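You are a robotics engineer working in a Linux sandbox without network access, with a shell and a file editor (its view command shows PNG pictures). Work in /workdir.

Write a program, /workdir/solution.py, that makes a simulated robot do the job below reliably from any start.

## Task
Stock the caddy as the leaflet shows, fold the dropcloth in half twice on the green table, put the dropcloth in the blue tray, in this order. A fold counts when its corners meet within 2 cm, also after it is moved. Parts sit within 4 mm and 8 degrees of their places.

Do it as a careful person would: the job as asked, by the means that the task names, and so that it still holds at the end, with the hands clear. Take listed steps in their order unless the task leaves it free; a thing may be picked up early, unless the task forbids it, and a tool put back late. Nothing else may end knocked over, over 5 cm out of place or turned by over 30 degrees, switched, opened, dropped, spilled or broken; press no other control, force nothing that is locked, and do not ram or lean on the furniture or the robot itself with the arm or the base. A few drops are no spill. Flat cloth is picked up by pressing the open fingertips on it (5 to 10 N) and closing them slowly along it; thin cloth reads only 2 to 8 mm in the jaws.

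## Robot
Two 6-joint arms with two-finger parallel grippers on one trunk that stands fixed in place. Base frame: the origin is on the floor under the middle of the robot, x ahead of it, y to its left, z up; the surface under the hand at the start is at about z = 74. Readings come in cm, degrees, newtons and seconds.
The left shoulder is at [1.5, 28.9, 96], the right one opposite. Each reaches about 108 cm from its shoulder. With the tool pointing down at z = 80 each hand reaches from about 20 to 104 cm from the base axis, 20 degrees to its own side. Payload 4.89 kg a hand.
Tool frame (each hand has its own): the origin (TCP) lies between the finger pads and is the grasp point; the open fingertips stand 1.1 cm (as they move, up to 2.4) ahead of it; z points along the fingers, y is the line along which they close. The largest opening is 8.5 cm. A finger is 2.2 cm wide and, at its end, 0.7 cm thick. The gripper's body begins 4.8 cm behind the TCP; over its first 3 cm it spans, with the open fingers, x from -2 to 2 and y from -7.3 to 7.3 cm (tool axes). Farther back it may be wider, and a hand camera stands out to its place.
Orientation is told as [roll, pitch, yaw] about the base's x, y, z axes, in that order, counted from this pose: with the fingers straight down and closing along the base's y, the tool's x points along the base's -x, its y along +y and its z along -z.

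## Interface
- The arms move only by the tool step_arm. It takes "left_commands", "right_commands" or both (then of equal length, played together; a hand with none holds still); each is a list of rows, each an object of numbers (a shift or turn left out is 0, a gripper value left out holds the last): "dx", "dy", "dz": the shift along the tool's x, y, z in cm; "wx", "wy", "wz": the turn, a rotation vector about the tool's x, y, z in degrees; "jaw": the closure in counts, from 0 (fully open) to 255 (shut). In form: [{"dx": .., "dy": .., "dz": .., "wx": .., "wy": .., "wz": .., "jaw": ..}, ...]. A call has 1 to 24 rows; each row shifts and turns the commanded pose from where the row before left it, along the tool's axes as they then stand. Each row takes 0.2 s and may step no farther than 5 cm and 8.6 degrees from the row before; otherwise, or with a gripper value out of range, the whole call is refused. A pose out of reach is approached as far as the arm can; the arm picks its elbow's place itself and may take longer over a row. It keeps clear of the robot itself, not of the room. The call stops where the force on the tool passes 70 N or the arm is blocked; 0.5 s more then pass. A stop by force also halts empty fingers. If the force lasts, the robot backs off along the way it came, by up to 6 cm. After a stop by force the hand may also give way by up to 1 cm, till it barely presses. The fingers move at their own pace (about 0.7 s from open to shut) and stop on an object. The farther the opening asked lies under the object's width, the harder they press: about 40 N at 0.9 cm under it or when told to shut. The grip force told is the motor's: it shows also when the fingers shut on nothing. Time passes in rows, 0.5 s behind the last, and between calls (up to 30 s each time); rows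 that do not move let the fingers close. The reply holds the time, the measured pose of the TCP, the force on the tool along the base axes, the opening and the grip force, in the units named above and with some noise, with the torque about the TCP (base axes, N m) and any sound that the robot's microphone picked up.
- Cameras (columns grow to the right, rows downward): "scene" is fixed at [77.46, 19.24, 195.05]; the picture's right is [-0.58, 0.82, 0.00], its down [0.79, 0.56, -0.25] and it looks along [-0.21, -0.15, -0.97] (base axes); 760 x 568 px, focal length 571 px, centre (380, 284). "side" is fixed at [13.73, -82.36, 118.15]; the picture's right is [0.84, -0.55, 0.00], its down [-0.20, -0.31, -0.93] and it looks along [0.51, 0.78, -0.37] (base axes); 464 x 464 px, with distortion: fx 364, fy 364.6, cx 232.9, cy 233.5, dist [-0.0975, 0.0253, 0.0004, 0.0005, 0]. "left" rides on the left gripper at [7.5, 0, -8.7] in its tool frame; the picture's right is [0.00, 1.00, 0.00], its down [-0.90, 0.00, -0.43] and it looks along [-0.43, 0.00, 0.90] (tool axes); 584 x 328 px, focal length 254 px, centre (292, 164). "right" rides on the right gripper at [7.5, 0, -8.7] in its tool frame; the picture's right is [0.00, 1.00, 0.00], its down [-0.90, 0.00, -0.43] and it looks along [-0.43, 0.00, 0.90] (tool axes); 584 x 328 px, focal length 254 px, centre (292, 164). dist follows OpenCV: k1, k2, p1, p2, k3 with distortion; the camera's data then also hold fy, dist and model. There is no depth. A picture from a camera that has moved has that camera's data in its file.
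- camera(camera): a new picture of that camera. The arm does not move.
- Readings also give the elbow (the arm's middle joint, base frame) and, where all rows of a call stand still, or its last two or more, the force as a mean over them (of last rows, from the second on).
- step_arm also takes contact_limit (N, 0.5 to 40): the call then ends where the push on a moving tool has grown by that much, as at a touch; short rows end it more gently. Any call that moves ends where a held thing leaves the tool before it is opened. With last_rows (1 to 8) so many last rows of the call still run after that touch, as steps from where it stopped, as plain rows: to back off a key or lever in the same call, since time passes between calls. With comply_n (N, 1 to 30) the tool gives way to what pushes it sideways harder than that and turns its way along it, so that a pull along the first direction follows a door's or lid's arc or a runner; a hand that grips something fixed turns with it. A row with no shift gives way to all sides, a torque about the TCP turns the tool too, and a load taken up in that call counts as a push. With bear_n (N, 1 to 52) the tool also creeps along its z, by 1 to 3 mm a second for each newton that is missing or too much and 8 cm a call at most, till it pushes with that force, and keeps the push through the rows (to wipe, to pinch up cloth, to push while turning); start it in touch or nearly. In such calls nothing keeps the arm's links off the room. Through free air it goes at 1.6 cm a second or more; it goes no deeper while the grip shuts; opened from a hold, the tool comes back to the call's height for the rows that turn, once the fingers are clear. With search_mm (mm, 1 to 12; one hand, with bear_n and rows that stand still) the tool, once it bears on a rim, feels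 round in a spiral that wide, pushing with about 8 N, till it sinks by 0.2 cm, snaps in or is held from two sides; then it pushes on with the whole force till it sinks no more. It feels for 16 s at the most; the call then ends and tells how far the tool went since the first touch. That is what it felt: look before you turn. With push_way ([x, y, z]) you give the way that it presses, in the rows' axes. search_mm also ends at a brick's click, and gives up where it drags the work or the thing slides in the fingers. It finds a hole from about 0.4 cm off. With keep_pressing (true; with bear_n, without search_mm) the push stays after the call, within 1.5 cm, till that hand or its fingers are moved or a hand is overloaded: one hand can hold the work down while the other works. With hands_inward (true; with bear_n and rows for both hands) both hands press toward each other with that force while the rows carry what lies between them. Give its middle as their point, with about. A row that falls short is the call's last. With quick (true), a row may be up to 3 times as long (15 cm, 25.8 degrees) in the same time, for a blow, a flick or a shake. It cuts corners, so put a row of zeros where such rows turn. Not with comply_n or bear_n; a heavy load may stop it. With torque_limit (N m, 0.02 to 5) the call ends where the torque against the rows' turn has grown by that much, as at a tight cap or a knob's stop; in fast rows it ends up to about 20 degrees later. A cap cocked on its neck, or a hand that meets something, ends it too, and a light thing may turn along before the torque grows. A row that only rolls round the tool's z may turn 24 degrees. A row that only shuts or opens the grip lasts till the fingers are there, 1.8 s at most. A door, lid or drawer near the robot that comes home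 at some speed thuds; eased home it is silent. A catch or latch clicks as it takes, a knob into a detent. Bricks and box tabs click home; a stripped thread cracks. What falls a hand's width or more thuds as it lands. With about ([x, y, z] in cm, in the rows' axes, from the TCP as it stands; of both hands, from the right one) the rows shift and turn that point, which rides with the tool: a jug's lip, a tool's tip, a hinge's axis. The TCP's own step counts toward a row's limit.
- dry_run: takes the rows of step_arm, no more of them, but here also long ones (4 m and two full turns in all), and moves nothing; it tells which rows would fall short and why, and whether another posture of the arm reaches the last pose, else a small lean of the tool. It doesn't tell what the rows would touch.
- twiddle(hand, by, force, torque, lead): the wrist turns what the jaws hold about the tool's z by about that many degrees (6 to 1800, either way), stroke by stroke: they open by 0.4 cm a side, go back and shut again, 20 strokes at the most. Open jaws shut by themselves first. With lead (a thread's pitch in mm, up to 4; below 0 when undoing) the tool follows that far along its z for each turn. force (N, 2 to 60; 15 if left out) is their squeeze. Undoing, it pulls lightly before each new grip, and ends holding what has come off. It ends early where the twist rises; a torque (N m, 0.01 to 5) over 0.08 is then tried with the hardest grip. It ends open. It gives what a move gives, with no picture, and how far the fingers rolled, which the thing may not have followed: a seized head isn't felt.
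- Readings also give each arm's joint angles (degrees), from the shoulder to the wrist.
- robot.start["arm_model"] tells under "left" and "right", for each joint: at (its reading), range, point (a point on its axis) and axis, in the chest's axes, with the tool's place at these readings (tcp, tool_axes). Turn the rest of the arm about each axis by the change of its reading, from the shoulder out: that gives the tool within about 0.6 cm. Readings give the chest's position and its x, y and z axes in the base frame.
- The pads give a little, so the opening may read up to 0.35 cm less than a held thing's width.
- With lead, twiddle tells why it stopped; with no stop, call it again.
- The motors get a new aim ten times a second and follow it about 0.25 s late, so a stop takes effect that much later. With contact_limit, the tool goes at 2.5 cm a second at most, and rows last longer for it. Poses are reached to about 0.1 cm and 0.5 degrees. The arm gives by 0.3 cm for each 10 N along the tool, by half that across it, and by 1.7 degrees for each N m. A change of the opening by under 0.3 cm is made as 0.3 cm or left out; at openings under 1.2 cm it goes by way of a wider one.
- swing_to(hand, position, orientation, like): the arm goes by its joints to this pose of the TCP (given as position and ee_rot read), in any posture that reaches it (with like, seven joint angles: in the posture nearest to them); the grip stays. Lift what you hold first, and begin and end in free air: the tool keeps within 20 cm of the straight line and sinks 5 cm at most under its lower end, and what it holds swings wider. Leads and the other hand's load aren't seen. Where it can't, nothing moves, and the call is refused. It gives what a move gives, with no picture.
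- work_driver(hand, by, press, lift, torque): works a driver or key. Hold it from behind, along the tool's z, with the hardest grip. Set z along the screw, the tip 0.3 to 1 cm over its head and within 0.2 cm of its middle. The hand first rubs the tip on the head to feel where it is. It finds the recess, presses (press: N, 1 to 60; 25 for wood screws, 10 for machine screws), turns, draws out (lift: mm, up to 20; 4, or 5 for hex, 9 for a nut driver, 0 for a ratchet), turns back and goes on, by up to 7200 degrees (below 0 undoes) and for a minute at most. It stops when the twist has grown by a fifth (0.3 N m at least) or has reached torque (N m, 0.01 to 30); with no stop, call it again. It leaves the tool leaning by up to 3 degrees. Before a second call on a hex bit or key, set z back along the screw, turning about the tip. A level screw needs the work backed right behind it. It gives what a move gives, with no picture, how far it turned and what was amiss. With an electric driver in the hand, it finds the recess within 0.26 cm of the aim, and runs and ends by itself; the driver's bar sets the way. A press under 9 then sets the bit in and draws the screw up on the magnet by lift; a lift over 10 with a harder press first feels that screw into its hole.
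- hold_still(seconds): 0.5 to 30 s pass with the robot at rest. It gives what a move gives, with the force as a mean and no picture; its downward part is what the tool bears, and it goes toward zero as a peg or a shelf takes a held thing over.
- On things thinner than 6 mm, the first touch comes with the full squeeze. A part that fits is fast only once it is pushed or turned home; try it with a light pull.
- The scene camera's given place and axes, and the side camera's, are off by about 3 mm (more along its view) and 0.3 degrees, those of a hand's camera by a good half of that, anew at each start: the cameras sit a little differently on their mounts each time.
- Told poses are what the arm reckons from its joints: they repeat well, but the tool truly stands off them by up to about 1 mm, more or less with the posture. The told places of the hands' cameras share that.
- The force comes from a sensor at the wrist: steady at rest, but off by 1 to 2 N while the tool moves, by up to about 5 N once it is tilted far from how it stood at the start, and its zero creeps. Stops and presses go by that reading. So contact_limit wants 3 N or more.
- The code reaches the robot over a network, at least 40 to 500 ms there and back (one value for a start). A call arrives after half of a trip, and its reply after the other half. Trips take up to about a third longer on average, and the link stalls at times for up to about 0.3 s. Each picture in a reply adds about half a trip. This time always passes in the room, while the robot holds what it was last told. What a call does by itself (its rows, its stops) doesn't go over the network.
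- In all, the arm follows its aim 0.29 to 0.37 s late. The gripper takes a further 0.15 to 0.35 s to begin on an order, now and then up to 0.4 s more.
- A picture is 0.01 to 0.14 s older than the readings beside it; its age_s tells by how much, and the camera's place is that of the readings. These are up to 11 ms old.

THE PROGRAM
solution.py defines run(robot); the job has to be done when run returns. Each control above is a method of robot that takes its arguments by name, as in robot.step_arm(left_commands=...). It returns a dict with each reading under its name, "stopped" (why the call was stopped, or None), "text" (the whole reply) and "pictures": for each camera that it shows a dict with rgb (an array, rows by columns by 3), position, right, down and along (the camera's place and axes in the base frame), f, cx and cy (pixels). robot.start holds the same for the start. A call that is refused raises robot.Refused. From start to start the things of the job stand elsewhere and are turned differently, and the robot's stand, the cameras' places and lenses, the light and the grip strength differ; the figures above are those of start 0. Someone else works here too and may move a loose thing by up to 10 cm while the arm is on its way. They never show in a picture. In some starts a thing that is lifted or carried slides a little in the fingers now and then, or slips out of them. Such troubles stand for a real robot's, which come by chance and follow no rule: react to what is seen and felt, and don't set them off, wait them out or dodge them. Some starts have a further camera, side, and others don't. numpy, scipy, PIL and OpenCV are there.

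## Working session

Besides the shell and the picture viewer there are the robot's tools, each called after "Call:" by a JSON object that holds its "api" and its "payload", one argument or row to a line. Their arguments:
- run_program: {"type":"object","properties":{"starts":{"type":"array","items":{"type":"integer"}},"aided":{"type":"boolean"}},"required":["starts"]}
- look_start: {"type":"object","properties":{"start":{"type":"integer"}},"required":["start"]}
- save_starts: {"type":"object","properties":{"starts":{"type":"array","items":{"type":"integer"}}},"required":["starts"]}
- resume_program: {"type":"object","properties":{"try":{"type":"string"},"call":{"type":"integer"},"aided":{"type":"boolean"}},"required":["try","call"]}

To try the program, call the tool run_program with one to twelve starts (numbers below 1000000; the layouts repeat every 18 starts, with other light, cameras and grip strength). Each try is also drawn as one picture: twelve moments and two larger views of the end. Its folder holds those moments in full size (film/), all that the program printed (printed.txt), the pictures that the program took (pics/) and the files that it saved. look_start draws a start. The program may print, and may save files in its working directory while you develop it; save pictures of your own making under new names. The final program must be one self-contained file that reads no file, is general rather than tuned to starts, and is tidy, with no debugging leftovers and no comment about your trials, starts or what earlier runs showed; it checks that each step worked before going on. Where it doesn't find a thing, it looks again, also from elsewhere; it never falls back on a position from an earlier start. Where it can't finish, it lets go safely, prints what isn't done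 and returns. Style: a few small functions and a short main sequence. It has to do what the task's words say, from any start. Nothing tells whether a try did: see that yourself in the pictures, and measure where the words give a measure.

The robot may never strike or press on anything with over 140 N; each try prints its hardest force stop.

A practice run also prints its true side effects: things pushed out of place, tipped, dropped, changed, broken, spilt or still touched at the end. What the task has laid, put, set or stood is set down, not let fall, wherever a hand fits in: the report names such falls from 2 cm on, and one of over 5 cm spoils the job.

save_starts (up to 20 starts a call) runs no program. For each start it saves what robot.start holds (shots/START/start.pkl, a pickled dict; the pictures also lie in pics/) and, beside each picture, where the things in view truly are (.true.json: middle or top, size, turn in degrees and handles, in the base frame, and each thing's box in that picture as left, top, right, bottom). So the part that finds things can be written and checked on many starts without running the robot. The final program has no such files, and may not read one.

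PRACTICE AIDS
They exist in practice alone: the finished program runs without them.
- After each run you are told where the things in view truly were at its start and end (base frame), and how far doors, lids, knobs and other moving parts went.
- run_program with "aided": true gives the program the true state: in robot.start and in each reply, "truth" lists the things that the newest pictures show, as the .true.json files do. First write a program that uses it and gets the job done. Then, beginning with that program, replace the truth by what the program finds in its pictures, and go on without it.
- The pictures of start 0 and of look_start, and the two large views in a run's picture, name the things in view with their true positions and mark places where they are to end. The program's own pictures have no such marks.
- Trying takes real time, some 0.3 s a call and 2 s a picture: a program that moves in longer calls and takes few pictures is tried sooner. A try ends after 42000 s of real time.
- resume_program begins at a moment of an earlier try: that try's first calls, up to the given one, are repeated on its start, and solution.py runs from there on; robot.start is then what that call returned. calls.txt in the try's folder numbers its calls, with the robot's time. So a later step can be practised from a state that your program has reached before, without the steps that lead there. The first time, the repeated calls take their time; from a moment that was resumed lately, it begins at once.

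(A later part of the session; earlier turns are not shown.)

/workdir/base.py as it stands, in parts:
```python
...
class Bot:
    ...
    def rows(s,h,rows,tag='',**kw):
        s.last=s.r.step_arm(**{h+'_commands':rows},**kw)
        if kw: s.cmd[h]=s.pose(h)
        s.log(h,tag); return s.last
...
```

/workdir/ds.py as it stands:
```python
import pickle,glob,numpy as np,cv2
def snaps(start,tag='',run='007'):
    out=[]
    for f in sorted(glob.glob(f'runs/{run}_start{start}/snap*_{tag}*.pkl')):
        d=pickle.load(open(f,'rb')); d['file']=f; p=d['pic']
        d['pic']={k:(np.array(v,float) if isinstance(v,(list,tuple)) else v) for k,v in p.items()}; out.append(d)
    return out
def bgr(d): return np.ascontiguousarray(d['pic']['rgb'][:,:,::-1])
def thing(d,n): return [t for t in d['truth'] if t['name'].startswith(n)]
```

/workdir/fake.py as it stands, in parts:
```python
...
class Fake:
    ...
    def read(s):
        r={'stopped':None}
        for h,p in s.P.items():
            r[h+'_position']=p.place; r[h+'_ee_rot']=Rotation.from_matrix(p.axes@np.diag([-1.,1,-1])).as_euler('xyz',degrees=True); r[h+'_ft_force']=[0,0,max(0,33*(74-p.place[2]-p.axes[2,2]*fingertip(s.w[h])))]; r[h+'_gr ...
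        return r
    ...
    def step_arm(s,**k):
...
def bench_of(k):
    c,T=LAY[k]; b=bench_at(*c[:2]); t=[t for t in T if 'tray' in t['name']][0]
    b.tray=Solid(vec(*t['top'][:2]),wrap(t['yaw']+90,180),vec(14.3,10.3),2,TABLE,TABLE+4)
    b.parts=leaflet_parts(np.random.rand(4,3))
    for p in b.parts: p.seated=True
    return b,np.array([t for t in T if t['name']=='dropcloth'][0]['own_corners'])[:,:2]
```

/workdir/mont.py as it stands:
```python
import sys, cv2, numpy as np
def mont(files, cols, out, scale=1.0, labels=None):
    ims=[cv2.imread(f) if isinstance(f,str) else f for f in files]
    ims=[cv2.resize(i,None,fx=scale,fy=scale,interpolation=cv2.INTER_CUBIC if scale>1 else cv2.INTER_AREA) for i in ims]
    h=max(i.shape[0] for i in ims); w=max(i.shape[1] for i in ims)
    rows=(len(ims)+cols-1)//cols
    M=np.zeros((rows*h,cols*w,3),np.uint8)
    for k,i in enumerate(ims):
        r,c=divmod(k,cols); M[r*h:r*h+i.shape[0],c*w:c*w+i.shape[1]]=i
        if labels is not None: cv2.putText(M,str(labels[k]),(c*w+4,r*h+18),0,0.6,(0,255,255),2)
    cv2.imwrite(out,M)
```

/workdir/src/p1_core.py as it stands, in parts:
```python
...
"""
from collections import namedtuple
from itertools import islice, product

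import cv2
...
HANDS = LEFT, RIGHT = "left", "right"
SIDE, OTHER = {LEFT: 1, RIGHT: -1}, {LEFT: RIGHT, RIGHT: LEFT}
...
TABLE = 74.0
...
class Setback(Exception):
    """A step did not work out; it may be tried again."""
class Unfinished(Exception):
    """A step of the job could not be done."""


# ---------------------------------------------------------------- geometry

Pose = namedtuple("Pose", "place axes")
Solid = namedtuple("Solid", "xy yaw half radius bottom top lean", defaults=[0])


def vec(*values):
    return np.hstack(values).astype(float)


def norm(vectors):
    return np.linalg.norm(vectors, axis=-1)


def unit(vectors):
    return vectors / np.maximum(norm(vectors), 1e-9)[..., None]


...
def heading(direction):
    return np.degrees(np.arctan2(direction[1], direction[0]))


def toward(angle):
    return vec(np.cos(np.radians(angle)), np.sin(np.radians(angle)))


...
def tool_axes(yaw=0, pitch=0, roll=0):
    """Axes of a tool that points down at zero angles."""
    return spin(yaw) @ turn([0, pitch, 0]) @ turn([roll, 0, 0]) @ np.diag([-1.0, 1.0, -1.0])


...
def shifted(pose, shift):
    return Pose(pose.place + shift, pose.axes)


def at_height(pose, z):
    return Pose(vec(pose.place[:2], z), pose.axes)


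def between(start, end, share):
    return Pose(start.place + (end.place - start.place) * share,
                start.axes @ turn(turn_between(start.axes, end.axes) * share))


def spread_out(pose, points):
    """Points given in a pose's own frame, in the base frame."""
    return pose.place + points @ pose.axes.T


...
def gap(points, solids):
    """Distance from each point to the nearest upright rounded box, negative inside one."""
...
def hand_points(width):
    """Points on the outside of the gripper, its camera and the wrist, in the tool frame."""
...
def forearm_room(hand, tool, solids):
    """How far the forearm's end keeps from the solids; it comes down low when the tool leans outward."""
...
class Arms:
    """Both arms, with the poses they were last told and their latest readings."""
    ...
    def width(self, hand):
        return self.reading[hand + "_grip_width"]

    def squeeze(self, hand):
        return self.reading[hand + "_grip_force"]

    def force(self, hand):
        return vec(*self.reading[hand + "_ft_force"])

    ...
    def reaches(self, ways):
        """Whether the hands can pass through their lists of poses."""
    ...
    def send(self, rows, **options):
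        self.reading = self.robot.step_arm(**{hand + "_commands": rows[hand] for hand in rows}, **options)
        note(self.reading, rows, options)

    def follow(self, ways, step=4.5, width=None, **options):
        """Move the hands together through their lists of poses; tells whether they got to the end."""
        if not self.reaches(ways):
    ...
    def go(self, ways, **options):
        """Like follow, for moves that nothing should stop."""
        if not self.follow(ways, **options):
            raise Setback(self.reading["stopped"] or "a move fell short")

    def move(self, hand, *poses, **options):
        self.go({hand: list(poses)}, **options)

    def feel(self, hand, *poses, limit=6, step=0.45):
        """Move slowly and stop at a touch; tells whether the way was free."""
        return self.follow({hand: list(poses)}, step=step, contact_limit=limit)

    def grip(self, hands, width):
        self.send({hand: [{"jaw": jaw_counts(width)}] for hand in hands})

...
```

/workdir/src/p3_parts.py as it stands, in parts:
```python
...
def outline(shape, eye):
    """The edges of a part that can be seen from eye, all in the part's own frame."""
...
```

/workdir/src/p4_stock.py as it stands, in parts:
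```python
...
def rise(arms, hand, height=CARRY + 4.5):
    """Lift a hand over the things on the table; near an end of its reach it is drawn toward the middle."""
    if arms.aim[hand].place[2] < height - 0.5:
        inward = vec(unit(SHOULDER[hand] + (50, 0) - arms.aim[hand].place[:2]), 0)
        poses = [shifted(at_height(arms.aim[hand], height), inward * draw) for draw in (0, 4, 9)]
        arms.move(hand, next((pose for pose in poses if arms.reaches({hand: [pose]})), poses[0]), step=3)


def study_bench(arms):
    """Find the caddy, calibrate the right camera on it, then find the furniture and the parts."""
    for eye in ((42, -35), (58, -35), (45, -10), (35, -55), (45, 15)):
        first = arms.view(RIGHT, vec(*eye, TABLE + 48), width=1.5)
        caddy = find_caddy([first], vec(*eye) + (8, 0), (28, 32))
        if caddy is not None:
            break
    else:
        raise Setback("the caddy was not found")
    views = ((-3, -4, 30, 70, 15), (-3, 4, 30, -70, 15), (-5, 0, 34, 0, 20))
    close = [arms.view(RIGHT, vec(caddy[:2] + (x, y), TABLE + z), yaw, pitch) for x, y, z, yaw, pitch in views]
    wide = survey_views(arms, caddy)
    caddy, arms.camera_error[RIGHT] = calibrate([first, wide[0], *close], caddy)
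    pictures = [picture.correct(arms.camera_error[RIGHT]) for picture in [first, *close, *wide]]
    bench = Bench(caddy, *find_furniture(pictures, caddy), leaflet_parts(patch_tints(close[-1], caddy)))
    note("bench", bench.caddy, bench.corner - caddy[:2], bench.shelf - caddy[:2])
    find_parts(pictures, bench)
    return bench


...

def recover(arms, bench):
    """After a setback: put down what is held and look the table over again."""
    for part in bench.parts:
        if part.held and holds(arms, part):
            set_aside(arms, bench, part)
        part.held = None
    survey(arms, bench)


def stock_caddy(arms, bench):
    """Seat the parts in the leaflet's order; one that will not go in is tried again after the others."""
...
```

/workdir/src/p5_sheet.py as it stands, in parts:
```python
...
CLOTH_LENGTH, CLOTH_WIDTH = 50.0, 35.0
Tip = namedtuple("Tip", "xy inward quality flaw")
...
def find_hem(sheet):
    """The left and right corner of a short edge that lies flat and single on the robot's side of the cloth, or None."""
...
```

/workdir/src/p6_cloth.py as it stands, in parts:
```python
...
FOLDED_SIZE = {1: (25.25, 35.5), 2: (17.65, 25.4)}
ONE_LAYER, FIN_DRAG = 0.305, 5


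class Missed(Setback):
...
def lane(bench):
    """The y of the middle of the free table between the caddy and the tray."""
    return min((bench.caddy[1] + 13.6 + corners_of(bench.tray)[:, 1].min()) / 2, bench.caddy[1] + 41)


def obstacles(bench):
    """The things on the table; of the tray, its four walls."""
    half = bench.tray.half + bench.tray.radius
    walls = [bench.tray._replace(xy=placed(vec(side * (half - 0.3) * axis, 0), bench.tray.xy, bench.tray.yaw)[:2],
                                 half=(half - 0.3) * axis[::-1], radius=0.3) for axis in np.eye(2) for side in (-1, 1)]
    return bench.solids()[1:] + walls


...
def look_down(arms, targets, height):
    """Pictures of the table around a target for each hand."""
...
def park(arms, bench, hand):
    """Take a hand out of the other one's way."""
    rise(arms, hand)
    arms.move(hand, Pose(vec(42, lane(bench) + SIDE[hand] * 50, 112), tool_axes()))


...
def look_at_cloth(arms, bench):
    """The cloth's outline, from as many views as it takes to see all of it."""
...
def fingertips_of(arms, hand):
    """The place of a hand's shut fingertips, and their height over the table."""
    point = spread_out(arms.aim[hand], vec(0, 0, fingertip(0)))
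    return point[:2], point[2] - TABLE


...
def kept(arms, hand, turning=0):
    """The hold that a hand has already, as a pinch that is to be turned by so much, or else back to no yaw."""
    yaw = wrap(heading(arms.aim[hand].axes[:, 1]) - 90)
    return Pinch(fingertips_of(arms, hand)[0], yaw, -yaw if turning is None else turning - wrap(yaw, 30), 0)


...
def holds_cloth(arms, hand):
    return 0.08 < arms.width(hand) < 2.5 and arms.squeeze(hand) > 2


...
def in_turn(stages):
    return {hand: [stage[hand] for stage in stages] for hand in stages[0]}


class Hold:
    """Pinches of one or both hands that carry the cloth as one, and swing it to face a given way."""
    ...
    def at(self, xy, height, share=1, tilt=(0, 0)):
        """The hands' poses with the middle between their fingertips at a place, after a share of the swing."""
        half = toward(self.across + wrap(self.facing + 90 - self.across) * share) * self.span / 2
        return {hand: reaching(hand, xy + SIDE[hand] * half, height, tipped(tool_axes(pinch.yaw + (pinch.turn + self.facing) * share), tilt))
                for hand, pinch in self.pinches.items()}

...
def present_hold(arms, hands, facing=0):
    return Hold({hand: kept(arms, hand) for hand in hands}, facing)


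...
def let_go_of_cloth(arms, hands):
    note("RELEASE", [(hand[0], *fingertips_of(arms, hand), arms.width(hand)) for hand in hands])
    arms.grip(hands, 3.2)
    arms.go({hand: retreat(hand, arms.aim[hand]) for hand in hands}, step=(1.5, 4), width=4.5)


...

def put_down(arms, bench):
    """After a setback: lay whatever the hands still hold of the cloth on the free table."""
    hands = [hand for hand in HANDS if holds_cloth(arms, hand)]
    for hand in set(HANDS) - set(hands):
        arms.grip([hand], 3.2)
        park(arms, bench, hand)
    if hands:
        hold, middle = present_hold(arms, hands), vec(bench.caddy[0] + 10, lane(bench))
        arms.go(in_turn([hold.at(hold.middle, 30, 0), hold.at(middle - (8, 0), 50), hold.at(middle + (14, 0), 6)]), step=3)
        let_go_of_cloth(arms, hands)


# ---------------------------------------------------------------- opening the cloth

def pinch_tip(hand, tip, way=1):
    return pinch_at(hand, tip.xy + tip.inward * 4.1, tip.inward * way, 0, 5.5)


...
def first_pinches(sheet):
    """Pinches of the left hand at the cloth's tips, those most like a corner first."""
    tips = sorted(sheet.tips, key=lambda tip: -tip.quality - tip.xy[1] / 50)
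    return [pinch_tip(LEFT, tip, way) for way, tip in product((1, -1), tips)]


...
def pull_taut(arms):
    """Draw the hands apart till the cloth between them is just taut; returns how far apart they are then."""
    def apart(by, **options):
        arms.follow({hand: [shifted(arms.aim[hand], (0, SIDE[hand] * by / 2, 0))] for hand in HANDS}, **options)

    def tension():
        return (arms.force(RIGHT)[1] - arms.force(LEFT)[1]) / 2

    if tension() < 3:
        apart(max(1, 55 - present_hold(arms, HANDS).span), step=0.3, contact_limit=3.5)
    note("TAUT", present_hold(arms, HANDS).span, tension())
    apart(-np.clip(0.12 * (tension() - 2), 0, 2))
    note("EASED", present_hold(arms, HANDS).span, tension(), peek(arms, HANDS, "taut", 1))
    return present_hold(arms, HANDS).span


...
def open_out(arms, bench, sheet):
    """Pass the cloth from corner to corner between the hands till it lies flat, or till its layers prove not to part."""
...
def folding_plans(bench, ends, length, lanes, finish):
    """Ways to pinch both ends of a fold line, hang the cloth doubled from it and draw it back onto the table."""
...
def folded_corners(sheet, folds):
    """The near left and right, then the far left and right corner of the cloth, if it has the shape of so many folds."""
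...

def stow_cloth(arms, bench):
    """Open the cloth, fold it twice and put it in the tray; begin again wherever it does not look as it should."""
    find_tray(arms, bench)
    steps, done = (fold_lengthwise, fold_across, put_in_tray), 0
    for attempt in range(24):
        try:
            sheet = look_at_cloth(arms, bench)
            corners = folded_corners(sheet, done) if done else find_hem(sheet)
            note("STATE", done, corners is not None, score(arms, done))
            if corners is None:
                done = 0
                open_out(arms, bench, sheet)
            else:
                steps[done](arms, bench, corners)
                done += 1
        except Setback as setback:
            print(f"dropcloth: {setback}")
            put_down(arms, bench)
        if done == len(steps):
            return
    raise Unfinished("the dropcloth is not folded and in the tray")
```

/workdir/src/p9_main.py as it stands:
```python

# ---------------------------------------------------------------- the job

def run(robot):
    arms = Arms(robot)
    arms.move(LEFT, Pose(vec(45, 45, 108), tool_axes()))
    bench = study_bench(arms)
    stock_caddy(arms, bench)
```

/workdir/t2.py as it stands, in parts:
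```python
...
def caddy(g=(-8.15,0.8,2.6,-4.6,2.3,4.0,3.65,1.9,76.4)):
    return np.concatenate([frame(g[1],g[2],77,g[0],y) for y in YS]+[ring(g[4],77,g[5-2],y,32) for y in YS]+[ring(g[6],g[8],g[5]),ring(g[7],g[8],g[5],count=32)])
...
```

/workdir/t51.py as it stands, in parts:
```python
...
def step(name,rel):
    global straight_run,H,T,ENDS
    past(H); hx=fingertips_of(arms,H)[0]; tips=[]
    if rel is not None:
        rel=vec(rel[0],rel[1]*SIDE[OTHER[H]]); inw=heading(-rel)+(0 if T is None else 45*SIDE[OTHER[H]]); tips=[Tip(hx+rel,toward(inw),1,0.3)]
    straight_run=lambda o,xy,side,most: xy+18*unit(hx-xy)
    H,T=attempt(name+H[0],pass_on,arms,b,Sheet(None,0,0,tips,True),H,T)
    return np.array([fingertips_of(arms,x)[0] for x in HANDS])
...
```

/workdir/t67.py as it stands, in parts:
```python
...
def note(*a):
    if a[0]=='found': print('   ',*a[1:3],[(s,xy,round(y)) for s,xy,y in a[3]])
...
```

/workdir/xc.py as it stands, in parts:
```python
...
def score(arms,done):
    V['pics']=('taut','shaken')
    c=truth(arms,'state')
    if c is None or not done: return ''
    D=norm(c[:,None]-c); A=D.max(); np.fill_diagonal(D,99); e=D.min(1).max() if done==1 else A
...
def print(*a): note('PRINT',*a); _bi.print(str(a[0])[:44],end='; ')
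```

```bash
cd /workdir; for n in $(grep -n "^PRINT.*held thing" runs/027_start128/log.txt | cut -d: -f1); do sed -n "$((n-7)),$((n))p" runs/027_start128/log.txt | grep -v "snap\|^ *$" | cut -c1-200; echo; done; cat t51.py; grep -n "no room" runs/027_start140/log.txt | head -2; n=$(grep -n "no room" runs/027_start140/log.txt | head -1 | cut -d: -f1); sed -n "$((n-8)),$((n))p" runs/027_start140/log.txt | cut -c1-250; grep -m3 "^bench\|^tray" runs/027_start140/log.txt
```

```text
  > play l 13 [60.88, 36.25, 77.17] [0.2, 0.2, -57.3] F [-0.2, 0.0, -0.1] w 0.12 22.6 t 783.0 6547 
  > skim l 1 [60.87, 36.24, 77.17] [0.2, 0.2, -57.3] F [-0.1, 0.3, 0.1] w 0.12 23.1 t 784.0 6555 
SKIM 0.70 ((0.12 23.10))
  > take_hold l 3 [60.86, 36.26, 79.71] [0.2, 0.2, -57.3] F [0.2, 0.2, -0.2] w 0.12 22.8 t 785.6 6571 
PINCH ((l [60.81 36.08] -57.36 0.12 22.80)) False 
  > lead l 24 [24.75, 10.92, 134.27] [0.5, -0.3, -8.3] F [0.0, 0.2, -0.4] w 0.08 22.7 t 791.4 6623 
  > lead l 2 [19.03, 6.97, 134.5] [-0.1, 0.2, 0.3] F [0.2, -0.2, 0.0] w 0.0 18.3 t 792.6 6634 stopped in row 2 (left hand): the held thing left the tool; the commanded pose is now the measured one
PRINT dropcloth: stopped in row 2 (left hand): the held thing left the tool; the commanded pose is now the measured one

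STATE 0 False 
  > park r 8 [42.02, -34.1, 111.9] [0.4, 0.1, -0.1] F [-0.5, 0.6, 0.1] w 1.52 0.2 t 813.2 6697 
PLAN trailing_plans ([36.28 10.44]) 0 0.00 ([ 19.     7.01 134.47]) ([80.   32.97 93.47]) (0.00)
  > press_on l 24 [36.3, 10.5, 77.5] [-0.2, -0.1, -130.3] F [0.0, -0.2, 0.8] w 5.48 0.1 t 819.4 6718 
  > press_on l 5 [36.25, 10.54, 76.39] [-0.7, 0.0, -130.3] F [-0.9, 0.4, 10.8] w 5.6 3.4 t 821.4 6737 
  > skim l 5 [36.24, 10.56, 77.07] [-0.2, -0.1, -130.3] F [-0.4, 0.1, 0.2] w 5.48 0.0 t 823.1 6755 stopped in row 5 (left hand): the held thing left the tool; the commanded pose is now the measured on
PRINT dropcloth: stopped in row 5 (left hand): the held thing left the tool; the commanded pose is now the measured one

STATE 0 False 
  > park r 8 [42.06, -34.12, 111.85] [0.6, 0.2, 0.0] F [-0.5, 0.8, 0.2] w 1.52 0.0 t 850.4 6897 
PLAN trailing_plans ([35.95 11.05]) 0 0.00 ([ 19.     7.01 134.47]) ([80.   32.97 93.47]) (0.00)
  > press_on l 24 [35.87, 11.02, 77.61] [0.0, 0.0, -131.4] F [-0.3, 0.3, 0.7] w 5.52 0.6 t 856.6 6924 
  > press_on l 5 [35.89, 11.04, 76.44] [-0.4, -0.1, -131.3] F [-1.9, 0.7, 10.7] w 5.64 2.7 t 858.6 6960 
  > skim l 5 [35.87, 11.06, 77.26] [0.0, -0.1, -131.3] F [-0.4, 0.5, -0.6] w 5.48 0.2 t 860.0 6984 stopped in row 4 (left hand): the held thing left the tool; the commanded pose is now the measured on
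PRINT dropcloth: stopped in row 4 (left hand): the held thing left the tool; the commanded pose is now the measured one

  > park r 8 [41.97, -33.97, 112.03] [-0.1, 0.0, 0.0] F [-0.5, 0.4, 0.4] w 1.52 0.0 t 884.2 7088 
PLAN trailing_plans ([36.74 10.64]) 0 0.00 ([ 19.     7.01 134.47]) ([80.   32.97 93.47]) (0.00)
  > press_on l 24 [36.78, 10.71, 77.57] [0.2, 0.1, -131.2] F [-0.6, -0.1, 0.6] w 5.52 0.1 t 890.6 7110 
  > press_on l 5 [36.8, 10.72, 76.44] [-0.3, 0.0, -131.2] F [-1.8, 1.6, 11.7] w 5.68 3.4 t 892.6 7133 
  > play l 3 [36.79, 10.73, 76.46] [-0.3, 0.0, -131.2] F [-1.4, 1.4, 10.0] w 5.64 3.0 t 894.0 7151 
  > skim l 5 [36.83, 10.7, 77.37] [0.2, 0.1, -131.2] F [-0.7, 0.1, 0.1] w 5.52 0.1 t 895.5 7170 stopped in row 5 (left hand): the held thing left the tool; the commanded pose is now the measured one
PRINT dropcloth: stopped in row 5 (left hand): the held thing left the tool; the commanded pose is now the measured one

exec(open('fake.py').read())
import traceback
def peek(*a): pass
V={}
VERB='v' in sys.argv
def attempt(name,f,*a):
    R.fails.clear(); n=R.rows; t=time.process_time(); R.cpu=0; P_.clear()
    try: r=f(*a); print(' ',name+''.join(P_),'(%d) cpu%.0f;'%(len(R.fails),time.process_time()-t-R.cpu),end=''); return r
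    except Setback as e: print(name,'FAILED',e,len(R.fails),R.fails[:3]); raise
def timed(f):
    def g(s,**k):
        t=time.process_time(); r=f(s,**k); s.cpu=getattr(s,'cpu',0)+time.process_time()-t; return r
    return g
Fake.dry_run=timed(Fake.dry_run); Fake.step_arm=timed(Fake.step_arm)
P_=[]; _c=choose
def choose(a,b,plans):
    p=_c(a,b,plans)
    if plans.__name__[0]=='h': P_.append(str([round(p.hold.pinches[h].yaw+p.hold.pinches[h].turn) for h in HANDS]).replace(' ','') if p else '[-]')
    return p
def past(h):
    for back in (23,42): look_down(arms,{OTHER[h]:vec(max(fingertips_of(arms,h)[0][0]-back,30),lane(b)+SIDE[OTHER[h]]*5)},54)
def both(): look_down(arms,{h:vec(b.caddy[0]+8,lane(b)+SIDE[h]*15) for h in HANDS},50)
def pull_taut(arms): return present_hold(arms,HANDS).span
def step(name,rel):
    global straight_run,H,T,ENDS
    past(H); hx=fingertips_of(arms,H)[0]; tips=[]
    if rel is not None:
        rel=vec(rel[0],rel[1]*SIDE[OTHER[H]]); inw=heading(-rel)+(0 if T is None else 45*SIDE[OTHER[H]]); tips=[Tip(hx+rel,toward(inw),1,0.3)]
    straight_run=lambda o,xy,side,most: xy+18*unit(hx-xy)
    H,T=attempt(name+H[0],pass_on,arms,b,Sheet(None,0,0,tips,True),H,T)
    return np.array([fingertips_of(arms,x)[0] for x in HANDS])
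_sr=straight_run
for k in [int(a) for a in sys.argv[1:] if a.isdigit()]:
  try:
    b,c=bench_of(k); R=Fake(); arms=Arms(R); print('\nLAYOUT',k,b.caddy[:2],'lane %.0f'%(lane(b)-b.caddy[1]),end=''); both()
    sh=Sheet(None,0,0,[Tip(c[i],unit(c.mean(0)-c[i]),1,0.3) for i in(3,1)],True)
    park(arms,b,RIGHT); attempt('trail',lambda:handle(arms,choose(arms,b,trailing_plans(b,LEFT,within_reach(arms,b,LEFT,first_pinches(sh)))),top_layer=True)); H,T=LEFT,None
    step('diag',(-36,22))
    if 'mirror' in sys.argv: step('trail',None); step('diag',(-38,14))
    if 'long' in sys.argv: step('long',(-28,33)); ends=step('short',(-29,-1))
    elif 'again' in sys.argv: step('short',(-25,18)); step('long',(-43,-1)); step('short',(-29,-1)); step('trail',None); continue
    else: ends=step('short',(-25,18))
    if 'fold' not in sys.argv: continue
    straight_run=_sr; h=H
    d=toward(heading(ends[0]-ends[1])-90); end=np.mean(ends,0)
    past(h); let_go_of_cloth(arms,[h]); both()
    hem=find_hem(rect(end-d*21,46,35,heading(d))); print(' hem',(hem-b.corner).round().tolist(),end='')
    attempt('F1',fold_lengthwise,arms,b,hem); m=np.mean([fingertips_of(arms,x)[0] for x in HANDS],0); both()
    attempt('F2',fold_across,arms,b,folded_corners(rect(m-(12.5,0),25.5,35.3),1)); m=np.mean([fingertips_of(arms,x)[0] for x in HANDS],0); both()
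    park(arms,b,RIGHT)
    attempt('carry',lambda:handle(arms,choose(arms,b,carrying_plans(b,folded_corners(rect(m-(9,0),18,25.7),2))),force=10)); let_go_of_cloth(arms,[LEFT])
  except Setback: print(traceback.format_exc()[-200:],R.fails[-2:])
371:PRINT dropcloth: there is no room to handle it
390:PRINT dropcloth: there is no room to handle it
  > look_down r 3 [68.47, -6.98, 114.58] [0.0, 5.2, 0.0] F [-0.3, -0.2, -0.1] w 1.49 0.1 t 614.5 3989 
  snap 68 look_down l
  snap 69 look_down r
CLOTH seen ((82.80 35.80 74.30) (44.80 39.70 74.10) (42.90 4.20 74.10) (85.80 1.60 74.20)) 0.90 75.90 sides [38.2  35.55 42.98 34.33] diag [50.9  55.97]
sheet 1600.20 True (([88.88  1.07] 0.66) ([45.08 39.27] 0.34) ([42.9   4.47] 0.09) ([88.46 37.01] 0.70)) False
hem [45.08 39.27] [42.9   4.47] (43.58 46.33)
CLOTH state ((82.80 35.80 74.30) (44.80 39.70 74.10) (42.90 4.20 74.10) (85.80 1.60 74.20)) 0.90 75.90 sides [38.2  35.55 42.98 34.33] diag [50.9  55.97]
STATE 0 True 
PRINT dropcloth: there is no room to handle it
bench [ 48.89 -32.95   0.03] [-13.4 -19.9] [35.87  3.  ]
tray ([61.47 53.94] -5.20 [14.89 10.87] 2 74.00 78.00 0)
```

```bash
cd /workdir; cat fake.py; sed -n 350,372p runs/027_start140/log.txt | cut -c1-330; grep "^PLAN" runs/027_start140/log.txt | tail -2
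```

```text
exec(open('dv.py').read())
import sys
AM=pickle.load(open('shots/0/start.pkl','rb'))['arm_model']; LAY=pickle.load(open('layouts.pkl','rb'))
J=[0,1,3,4,5,6]
def rot(a,t):
    K=np.array([[0,-a[2],a[1]],[a[2],0,-a[0]],[-a[1],a[0],0]]); return np.eye(3)+np.sin(t)*K+(1-np.cos(t))*K@K
def fk(h,q):
    m=AM[h]; R=np.eye(3); p=np.zeros(3); ax=[]; pt=[]
    for k,j in enumerate(J):
        a=unit(np.array(m['axis'][j])); c=np.array(m['point'][j])+(0,0,96); ax.append(R@a); pt.append(R@c+p)
        r=rot(a,np.radians(q[k]-m['at'][j])); p=p+R@(c-r@c); R=R@r
    return R@(np.array(m['tcp'])+(0,0,96))+p,R@np.array(m['tool_axes']).T,np.array(ax),np.array(pt)
def ik(h,q,pose):
    rg=np.array(AM[h]['range'])[J]
    for _ in range(12):
        p,R,ax,pt=fk(h,q); e=np.r_[pose.place-p,30*Rotation.from_matrix(pose.axes@R.T).as_rotvec()]
        if norm(e)<0.05: break
        Jc=np.r_[np.cross(ax,p-pt).T,30*ax.T]
        q=np.clip(q+np.degrees(np.linalg.solve(Jc.T@Jc+0.05*np.eye(6),Jc.T@e)).clip(-15,15),rg[:,0],rg[:,1])
    return q,norm(e)<0.3
def track(h,q,a,b):
    n=1+int(max(norm(b.place-a.place)/8,norm(turn_between(a.axes,b.axes))/15))
    for k in range(n):
        q,ok=ik(h,q,between(a,b,(k+1)/n))
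        if not ok: return q,False
    return q,True
VERB=False
def truth(*a): return np.zeros((4,3))
def note(*a):
    if VERB and isinstance(a[0],str) and a[0] in('PLAN',): print('  ',*[np.round(x,0) if isinstance(x,float) else x for x in a[1:]])
def step_pose(P,row): return compose(P,Pose(vec(*[row.get(n,0) for n in('dx','dy','dz')]),turn(vec(*[row.get(n,0) for n in('wx','wy','wz')]))))
class Fake:
    class Refused(Exception): pass
    def __init__(s):
        s.q={h:np.array(AM[h]['at'])[J] for h in HANDS}; s.P={h:Pose(*fk(h,s.q[h])[:2]) for h in HANDS}; s.w={LEFT:8.5,RIGHT:8.5}; s.start=s.read(); s.fails=[]; s.rows=0
    def read(s):
        r={'stopped':None}
        for h,p in s.P.items():
            r[h+'_position']=p.place; r[h+'_ee_rot']=Rotation.from_matrix(p.axes@np.diag([-1.,1,-1])).as_euler('xyz',degrees=True); r[h+'_ft_force']=[0,0,max(0,33*(74-p.place[2]-p.axes[2,2]*fingertip(s.w[h])))]; r[h+'_grip_width']=max(s.w[h],0.3); r[h+'_grip_force']=30
        return r
    def dry_run(s,**k):
        for h in HANDS:
            P,q=s.P[h],s.q[h]; rows=k.get(h+'_commands',[])
            if len(rows)>24 or sum(norm(vec(r['dx'],r['dy'],r['dz'])) for r in rows)>400: print('REFUSED'); raise s.Refused()
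            for i,row in enumerate(rows):
                N=step_pose(P,row); q,ok=track(h,q,P,N); P=N
                if not ok: s.fails.append((h[0],i,np.round(N.place).tolist(),np.round(q).tolist())); return {'text':'short'}
        return {'text':'ok'}
    def camera(s,camera): return {'pictures':{camera:S0['pic']}}
    def step_arm(s,**k):
        for h in HANDS:
            for row in k.get(h+'_commands',[]):
                N=step_pose(s.P[h],row); s.q[h],ok=ik(h,s.q[h],N); s.P[h]=N
                if 'jaw' in row: s.w[h]=8.52-0.0334*row['jaw']
            assert len(k.get(h+'_commands',[]))<=24
        s.rows+=max(len(k.get(h+'_commands',[])) for h in HANDS)+3
        r=s.read()
        if VERB: print('   ',*[(np.round(spread_out(s.P[h],vec(0,0,fingertip(s.w[h])))-(0,0,74),1).tolist(),np.round(r[h+'_ee_rot']).astype(int).tolist()) for h in HANDS if h+'_commands' in k],round(s.w[LEFT],1),*[x for x in k if 'comm' not in x])
        return r
S0=snaps(25,'',run='011')[0]
def poly(*c):
    c=[vec(*p) for p in c]; o=np.concatenate([np.linspace(a,b,int(norm(a-b)/0.2),endpoint=False) for a,b in zip(c,c[1:]+c[:1])])
    return Sheet(o,abs(cv2.contourArea(o.astype(np.float32))),o.mean(0),find_tips(o),True)
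def rect(mid,lx,ly,yaw=0): return poly(*[placed(vec(i*lx/2,j*ly/2,0),mid,yaw)[:2] for i,j in((-1,-1),(1,-1),(1,1),(-1,1))])
def bench_of(k):
    c,T=LAY[k]; b=bench_at(*c[:2]); t=[t for t in T if 'tray' in t['name']][0]
    b.tray=Solid(vec(*t['top'][:2]),wrap(t['yaw']+90,180),vec(14.3,10.3),2,TABLE,TABLE+4)
    b.parts=leaflet_parts(np.random.rand(4,3))
    for p in b.parts: p.seated=True
    return b,np.array([t for t in T if t['name']=='dropcloth'][0]['own_corners'])[:,:2]
  snap 65 look_down l
CLOTH seen ((82.70 35.80 74.30) (44.80 39.70 74.10) (42.90 4.20 74.10) (86.70 2.00 76.20)) 0.88 79.60 sides [38.1  35.55 43.91 34.09] diag [50.82 56.4 ]
sheet 1445.30 False (([88.32 37.34] 0.26) ([44.77 39.21] 0.38) ([42.54  4.27] 0.10)) False
hem [44.77 39.21] [42.54  4.27] (43.91 38.85)
RELEASE ((r [87.88  4.17] 4.11 0.26))
  > let_go_of_cloth r 1 [87.29, 3.86, 80.41] [-10.2, -5.8, 90.7] F [-0.5, 0.1, 0.1] w 3.2 0.1 t 604.3 3962 
  > let_go_of_cloth r 8 [86.58, 3.48, 97.14] [-12.9, -7.3, 90.4] F [-0.4, 0.3, 0.4] w 4.49 0.0 t 607.1 3969 
  > look_down l 12 [63.67, 22.97, 113.63] [-0.1, 15.4, 0.0] F [-0.3, -0.3, 0.2] w 1.55 0.2 t 611.3 3979 
  > look_down r 12 [63.44, -6.95, 113.46] [-0.1, 14.9, 0.0] F [-0.7, -0.7, -0.1] w 1.49 0.1 t 611.3 3979 
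  snap 66 look_down l
  snap 67 look_down r
  unreachable ((r ([ 75.59  -6.98 113.56])))
  > look_down l 3 [75.6, 22.92, 113.61] [-0.1, 15.4, 0.0] F [-0.2, 0.4, 0.7] w 1.55 0.2 t 614.5 3989 
  > look_down r 3 [68.47, -6.98, 114.58] [0.0, 5.2, 0.0] F [-0.3, -0.2, -0.1] w 1.49 0.1 t 614.5 3989 
  snap 68 look_down l
  snap 69 look_down r
CLOTH seen ((82.80 35.80 74.30) (44.80 39.70 74.10) (42.90 4.20 74.10) (85.80 1.60 74.20)) 0.90 75.90 sides [38.2  35.55 42.98 34.33] diag [50.9  55.97]
sheet 1600.20 True (([88.88  1.07] 0.66) ([45.08 39.27] 0.34) ([42.9   4.47] 0.09) ([88.46 37.01] 0.70)) False
hem [45.08 39.27] [42.9   4.47] (43.58 46.33)
CLOTH state ((82.80 35.80 74.30) (44.80 39.70 74.10) (42.90 4.20 74.10) (85.80 1.60 74.20)) 0.90 75.90 sides [38.2  35.55 42.98 34.33] diag [50.9  55.97]
STATE 0 True 
PRINT dropcloth: there is no room to handle it
  > put_down l 1 [75.62, 22.95, 113.54] [-0.1, 15.4, 0.0] F [0.3, -0.1, 0.3] w 3.23 0.1 t 617.3 3997 
PLAN hanging_plans ([76.88 25.07] [53.84 26.78]) 0 24.14 ([ 39.49  24.09 126.47] [ 39.49  -0.05 126.47]) ([ 39.49  24.09 126.47] [ 39.49  -0.05 126.47]) (30.00 90.00)
PLAN spreading_plans ([39.45 26.93] [39.57 -2.78]) 0 29.71 ([ 28.13  33.64 128.57] [ 27.49   4.17 128.47]) ([87.88 33.88 80.47] [87.43  3.92 80.53]) (30.00 90.00)
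```

```bash
cd /workdir; cat dv.py | head -40; cat > t70.py <<'E'
exec(open('fake.py').read())
def peek(*a): pass
V={}
b,c=bench_of(140%18); print(b.caddy,b.tray,lane(b)); R=Fake(); arms=Arms(R)
look_down(arms,{h:vec(b.caddy[0]+20,lane(b)+SIDE[h]*15) for h in HANDS},50)
hem=np.array([[45.08,39.27],[42.9,4.47]]); ends = hem + toward(heading(hem[0] - hem[1]) - 90) * CLOTH_LENGTH / 2
finish = np.clip(62, b.corner[0] + 29, b.corner[0] + 36)
for plan in list(folding_plans(b, ends, CLOTH_LENGTH, lane(b) + vec(0, 2, -2), finish))[:8]:
    ways=plan.hold.ways(arms,plan.lifting+plan.laying)
    outside, solids = hand_points(4.5), obstacles(b)
    tools = {hand: [between(*pair, share) for pair in zip([arms.aim[hand]] + way, way) for share in (0.25, 0.5, 0.75, 1)] for hand, way in ways.items()}
    hands = np.array([[spread_out(tool, outside) for tool in way] for way in tools.values()])
    g=gap(hands,solids)
    print(g.min().round(1),np.unravel_index(g.argmin(),g.shape),[round(min(forearm_room(h,t,solids) for t in tools[h][3::4]),1) for h in HANDS],norm(hands[0][:, ::2, None] - hands[1][:, None, ::2]).min().round(1),arms.reaches(ways),R.fails[-1:])
E
python3 t70.py
```

```text
import glob
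def note(*a): pass
for f in sorted(glob.glob('/workdir/src/p[1-8]*.py')): exec(compile(open(f).read(),f,'exec'))
from ds import *
from mont import mont
import time
np.set_printoptions(precision=2,suppress=True,linewidth=200)
def P(d,err=None): return Picture(d['pic'],Pose(*d['tcp']),d['w']).correct(d.get('err',np.zeros(6)) if err is None else err)
def draw(pic,edges,solids=(),gain=1,s=2,col=(0,0,255),im=None):
    if im is None: im=cv2.resize((np.clip(pic.rgb[:,:,::-1]*gain/255,0,1)**0.7*255).astype(np.uint8),None,fx=s,fy=s,interpolation=cv2.INTER_CUBIC)
    for u,v in pic.pixels(edges[pic.shows(edges[:,0],solids),0]): cv2.circle(im,(int(u*s*16-8),int(v*s*16-8)),10,col,-1,cv2.LINE_AA,4)
    return im
def bench_at(cx,cy): return Bench(vec(cx,cy,0),vec(cx-13.4,cy-19.9),vec(cx+35.8,cy+3),[])
def show_sheet(pics,bench,sheet=None,c=None,half=(30,36),cell=0.15,marks=()):
    grid=level_grid(bench.corner+(30,62),half,TABLE+0.2,cell)
    acc=np.zeros(grid.shape); n=np.zeros(grid.shape[:2])
    for p in pics:
        s=p.shows(grid); acc+=p.colours(grid)*s[...,None]; n+=s
    im=np.ascontiguousarray((acc/np.maximum(n,1)[...,None]).astype(np.uint8)[:,:,::-1])
    px=lambda xy:tuple(int(v) for v in ((xy[:2]-grid[0,0,:2])/cell)[::-1])
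    if sheet:
        for q in sheet.outline[::3]: cv2.circle(im,px(q),0,(0,0,255))
        for t in sheet.tips: cv2.line(im,px(t.xy),px(t.xy+3*t.inward),(255,0,0),1); cv2.putText(im,'%d'%(t.quality*100),px(t.xy-2*t.inward),0,0.4,(0,255,255))
        cv2.putText(im,'%d %s'%(sheet.area,sheet.whole),(4,14),0,0.45,(255,255,255))
    if c is not None:
        for k,q in enumerate(c): cv2.circle(im,px(vec(*q)),3,(255,0,255),1)
    for q in marks: cv2.circle(im,px(vec(*q)),6,(0,255,0),2)
    return im
[ 49. -33.   0.] Solid(xy=array([61.6, 54.1]), yaw=-5.0, half=array([14.3, 10.3]), radius=2, bottom=74.0, top=78.0, lean=0) 8.0
3.2 (np.int64(0), np.int64(19), np.int64(69)) [np.float64(14.3), np.float64(7.4)] 10.5 True [('r', 0, [76.0, -7.0, 114.0], [15.0, 112.0, 2.0, -42.0, 86.0, 15.0])]
3.2 (np.int64(0), np.int64(19), np.int64(69)) [np.float64(14.3), np.float64(7.4)] 10.5 True [('r', 0, [76.0, -7.0, 114.0], [15.0, 112.0, 2.0, -42.0, 86.0, 15.0])]
3.2 (np.int64(0), np.int64(19), np.int64(69)) [np.float64(14.3), np.float64(7.4)] 14.8 True [('r', 0, [76.0, -7.0, 114.0], [15.0, 112.0, 2.0, -42.0, 86.0, 15.0])]
3.2 (np.int64(0), np.int64(19), np.int64(69)) [np.float64(14.3), np.float64(7.4)] 14.8 True [('r', 0, [76.0, -7.0, 114.0], [15.0, 112.0, 2.0, -42.0, 86.0, 15.0])]
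3.2 (np.int64(0), np.int64(19), np.int64(157)) [np.float64(14.3), np.float64(7.4)] 16.9 True [('r', 0, [76.0, -7.0, 114.0], [15.0, 112.0, 2.0, -42.0, 86.0, 15.0])]
3.2 (np.int64(0), np.int64(19), np.int64(157)) [np.float64(14.3), np.float64(7.4)] 16.9 True [('r', 0, [76.0, -7.0, 114.0], [15.0, 112.0, 2.0, -42.0, 86.0, 15.0])]
3.2 (np.int64(0), np.int64(19), np.int64(157)) [np.float64(14.3), np.float64(7.4)] 15.1 True [('r', 0, [76.0, -7.0, 114.0], [15.0, 112.0, 2.0, -42.0, 86.0, 15.0])]
3.2 (np.int64(0), np.int64(19), np.int64(157)) [np.float64(14.3), np.float64(7.4)] 15.1 True [('r', 0, [76.0, -7.0, 114.0], [15.0, 112.0, 2.0, -42.0, 86.0, 15.0])]
```

```bash
cd /workdir; ls runs/027_start133 | grep -v snap; ls runs/027_start133/film | head -3; tail -c 600 runs/027_start133/printed.txt; echo; tail -5 runs/027_start133/calls.txt | cut -c1-200; for s in 126 128 131 132 133 134 137 138 142 143; do grep -B3 "^STOCKED" runs/027_start$s/log.txt | grep "  > " | tail -1 | grep -o " t [0-9.]* [0-9]*"; tail -30 runs/027_start$s/log.txt | grep "  > " | tail -1 | grep -o " t [0-9.]* [0-9]*"; done | paste - -
```

```text
calls.txt
film
film.png
log.txt
pics
printed.txt
solution.py
00_0s.png
01_62s.png
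02_89s.png
sample pot: it was not found; thsthshshsthshsfF1 1.7; fF2 1.1; cF3 0.9; DONE; thshsfF1 1.5; fF2 23.2; late

927 1062.1 s step_arm
928 1062.2 s camera
929 1062.4 s camera
930 1062.7 s dry_run
931 1065.0 s step_arm
 t 332.4 1268	 t 995.6 8506
 t 319.2 1291	 t 1107.1 9033
 t 323.5 1259	 t 923.9 8375
 t 295.5 1076	 t 1015.8 8598
 t 314.0 1206	 t 1065.0 9397
 t 302.2 1121	 t 990.0 8171
 t 335.8 1238	 t 978.5 8616
 t 321.3 1175	 t 929.4 8174
 t 331.6 1248	 t 1022.3 8348
 t 344.4 1231	 t 991.3 8493
```

```bash
cd /workdir; grep -h -A4 "^IN TRAY" runs/02[5-7]_*/log.txt | cut -c1-200 | head -24; python3 - <<'E'
p='src/p1_core.py'; s=open(p).read()
s=s.replace('''    """A step of the job could not be done."""

''','''    """A step of the job could not be done."""


def insist(step, *arguments):
    """The result of a step that is given up to three tries."""
    for _ in range(3):
        try:
            return step(*arguments)
        except Setback as setback:
            trouble = str(setback)
            note("INSIST", step.__name__, trouble)
    raise Unfinished(trouble)

''',1)
s=s.replace('''        self.reading = self.robot.step_arm(**{hand + "_commands": rows[hand] for hand in rows}, **options)
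''','''        try:
            self.reading = self.robot.step_arm(**{hand + "_commands": rows[hand] for hand in rows}, **options)
        except self.robot.Refused as refusal:
            raise Setback(str(refusal)) from refusal
''')
open(p,'w').write(s)

p='src/p4_stock.py'; s=open(p).read()
s=s.replace('''    """Find the caddy, calibrate the right camera on it, then find the furniture and the parts."""
''','''    """Find the caddy, calibrate the right camera on it, then find the furniture and the parts."""
    arms.camera_error[RIGHT] = np.zeros(6)
    arms.move(LEFT, Pose(vec(45, 45, 108), tool_axes()))
''')
s=s.replace("                recover(arms, bench)\n","                insist(recover, arms, bench)\n")
open(p,'w').write(s)

p='src/p6_cloth.py'; s=open(p).read()
s=s.replace('''ONE_LAYER, FIN_DRAG = 0.305, 5
''','''ONE_LAYER, FIN_DRAG = 0.305, 5
PATIENCE = 1900
''')
a=s.index('def put_down('); b=s.index('# ---------------------------------------------------------------- opening')
s=s[:a]+'''def put_down(arms, bench):
    """After a setback: lay the cloth on the free table if a hand still holds it; a second hand lets go first."""
    holder = next((hand for hand in HANDS if holds_cloth(arms, hand)), None)
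    for hand in HANDS:
        if hand != holder:
            arms.grip([hand], 3.2)
            park(arms, bench, hand)
    if holder:
        hold, middle = Hold({holder: kept(arms, holder, None)}), vec(bench.caddy[0] + 10, lane(bench))
        lift = max(fingertips_of(arms, holder)[1], 30)
        arms.go(in_turn([hold.at(hold.middle, lift, 0), hold.at(middle - (8, 0), 55), hold.at(middle + (14, 0), 4)]), step=3)
        let_go_of_cloth(arms, [holder])


'''+s[b:]
s=s.replace('''    """Pinches of the left hand at the cloth's tips, those most like a corner first."""
    tips = sorted(sheet.tips, key=lambda tip: -tip.quality - tip.xy[1] / 50)
    return [pinch_tip(LEFT, tip, way) for way, tip in product((1, -1), tips)]
''','''    """Pinches of the left hand at the cloth's tips, those most like a corner first, and then anywhere along its outline."""
    tips = sorted(sheet.tips, key=lambda tip: -tip.quality - tip.xy[1] / 50)
    border = [Tip(xy, unit(sheet.middle - xy), 0, 9) for xy in sheet.outline[::50]]
    return [pinch_tip(LEFT, tip, way) for places in (tips, border) for way, tip in product((1, -1), places)]
''')
a=s.index('    def apart(by, **options):'); b=s.index('    note("EASED"')
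s=s[:a]+'''    def apart(by, shares=(0.5, -0.5)):
        return {hand: [shifted(arms.aim[hand], (0, by * share, 0))] for hand, share in zip(HANDS, shares)}

    def tension():
        return (arms.force(RIGHT)[1] - arms.force(LEFT)[1]) / 2

    if tension() < 3:
        slack = max(1, 55 - present_hold(arms, HANDS).span)
        ways = (apart(slack * part, shares) for part, shares in product((1, 0.4), ((0.5, -0.5), (0, -1), (1, 0))))
        arms.follow(next(filter(arms.reaches, ways), apart(0)), step=0.3, contact_limit=3.5)
    note("TAUT", present_hold(arms, HANDS).span, tension())
    arms.follow(apart(-np.clip(0.12 * (tension() - 2), 0, 2)))
'''+s[b:]
a=s.index('def stow_cloth(')
s=s[:a]+'''def stow_cloth(arms, bench):
    """Open the cloth, fold it twice and put it in the tray; begin again wherever it does not look as it should."""
    insist(find_tray, arms, bench)
    steps, done, setbacks = (fold_lengthwise, fold_across, put_in_tray), 0, 0
    while done < len(steps):
        try:
            sheet = look_at_cloth(arms, bench)
            corners = folded_corners(sheet, done) if done else find_hem(sheet)
            note("STATE", done, corners is not None, score(arms, done))
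            if corners is not None and setbacks < 4:
                steps[done](arms, bench, corners)
                done, setbacks = done + 1, 0
            elif arms.reading["time_s"] < PATIENCE:
                done, setbacks = 0, 0
                open_out(arms, bench, sheet)
            else:
                raise Unfinished("the dropcloth would not open and fold cleanly")
        except Setback as setback:
            print(f"dropcloth: {setback}")
            setbacks += 1
            if setbacks > 8:
                raise Unfinished(str(setback)) from setback
            insist(put_down, arms, bench)
'''
open(p,'w').write(s)
open('src/p9_main.py','w').write('''

# ---------------------------------------------------------------- the job

def clear_hand(arms, hand):
    """Set down whatever a hand still holds, and lift the hand clear."""
    if arms.width(hand) > 0.08 and arms.squeeze(hand) > 2:
        arms.feel(hand, at_height(arms.aim[hand], TABLE + 3), limit=4)
        arms.grip([hand], arms.width(hand) + 1.5)
    rise(arms, hand)


def run(robot):
    arms = Arms(robot)
    to_do = ["stocking the caddy", "folding the dropcloth and putting it in the tray"]
    try:
        bench = insist(study_bench, arms)
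        stock_caddy(arms, bench)
        to_do.pop(0)
        stow_cloth(arms, bench)
        print("The job is done.")
    except Unfinished as trouble:
        print(f"Not done: {'; '.join(to_do)} ({trouble}).")
    for hand in HANDS:
        with suppress(Setback):
            clear_hand(arms, hand)
''')
p='src/p1_core.py'; s=open(p).read()
s=s.replace("from collections import namedtuple\n","from collections import namedtuple\nfrom contextlib import suppress\n")
open(p,'w').write(s)
E
sed -i 's/,top_layer=True//' t51.py; sed -i 's/^def pull_taut(arms): return present_hold(arms,HANDS).span/_pt=pull_taut\ndef pull_taut(arms): return present_hold(arms,HANDS).span/' t51.py; time python3 t51.py fold 0 1 2 3 4 5 6 7 8 2>&1 | cut -c1-330 &
cd /workdir; python3 t51.py fold 9 10 11 12 13 14 15 16 17 2>&1 | cut -c1-330 > /tmp/b.txt; wait; cat /tmp/b.txt
```

```text
IN TRAY (454.06 -2.00 ([[41.3  49.2 ]
 [44.64 31.56]
 [69.78 36.78]
 [66.13 54.47]] 1.34))
CLOTH state ((69.60 37.30 74.50) (69.80 36.80 74.70) (69.80 36.90 74.80) (69.60 36.90 75.60)) 0.26 76.30 sides [0.57 0.14 0.82 1.17] diag [0.54 0.93]
--
IN TRAY (435.17 -2.00 ([[36.57 55.54]
 [36.57 36.75]
 [62.48 44.4 ]
 [57.67 61.52]] 0.91))
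CLOTH state ((62.40 44.80 74.70) (62.30 44.40 74.80) (62.20 45.20 74.50) (62.10 45.00 74.60)) 0.26 76.80 sides [0.42 0.86 0.24 0.37] diag [0.49 0.66]

LAYOUT 0 [ 44. -28.] lane 38Traceback (most recent call last):
  File "/workdir/t51.py", line 38, in <module>
    park(arms,b,RIGHT); attempt('trail',lambda:handle(arms,choose(arms,b,trailing_plans(b,LEFT,within_reach(arms,b,LEFT,first_pinches(sh)))))); H,T=LEFT,None
                        ~~~~~~~^^^^^^^^^^^^^^^^^^^^^^^^^^^^^^^^^^^^^^^^^^^^^^^^^^^^^^^^^^^^^^^^^^^^^^^^^^^^^^^^^^^^^^^^^^^^^^^^^^^^^^^^^^^^^^^
  File "/workdir/t51.py", line 8, in attempt
    try: r=f(*a); print(' ',name+''.join(P_),'(%d) cpu%.0f;'%(len(R.fails),time.process_time()-t-R.cpu),end=''); return r
           ~^^^^
  File "/workdir/t51.py", line 38, in <lambda>
    park(arms,b,RIGHT); attempt('trail',lambda:handle(arms,choose(arms,b,trailing_plans(b,LEFT,within_reach(arms,b,LEFT,first_pinches(sh)))))); H,T=LEFT,None
                                                                                                                        ~~~~~~~~~~~~~^^^^
  File "/workdir/src/p6_cloth.py", line 353, in first_pinches
    border = [Tip(xy, unit(sheet.middle - xy), 0, 9) for xy in sheet.outline[::50]]
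                                                               ~~~~~~~~~~~~~^^^^^^
TypeError: 'NoneType' object is not subscriptable

LAYOUT 9 [ 49. -38.] lane 39Traceback (most recent call last):
  File "/workdir/t51.py", line 38, in <module>
    park(arms,b,RIGHT); attempt('trail',lambda:handle(arms,choose(arms,b,trailing_plans(b,LEFT,within_reach(arms,b,LEFT,first_pinches(sh)))))); H,T=LEFT,None
                        ~~~~~~~^^^^^^^^^^^^^^^^^^^^^^^^^^^^^^^^^^^^^^^^^^^^^^^^^^^^^^^^^^^^^^^^^^^^^^^^^^^^^^^^^^^^^^^^^^^^^^^^^^^^^^^^^^^^^^^
  File "/workdir/t51.py", line 8, in attempt
    try: r=f(*a); print(' ',name+''.join(P_),'(%d) cpu%.0f;'%(len(R.fails),time.process_time()-t-R.cpu),end=''); return r
           ~^^^^
  File "/workdir/t51.py", line 38, in <lambda>
    park(arms,b,RIGHT); attempt('trail',lambda:handle(arms,choose(arms,b,trailing_plans(b,LEFT,within_reach(arms,b,LEFT,first_pinches(sh)))))); H,T=LEFT,None
                                                                                                                        ~~~~~~~~~~~~~^^^^
  File "/workdir/src/p6_cloth.py", line 353, in first_pinches
    border = [Tip(xy, unit(sheet.middle - xy), 0, 9) for xy in sheet.outline[::50]]
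                                                               ~~~~~~~~~~~~~^^^^^^
TypeError: 'NoneType' object is not subscriptable
real	0m1.076s
user	0m0.925s
sys	0m0.095s
```

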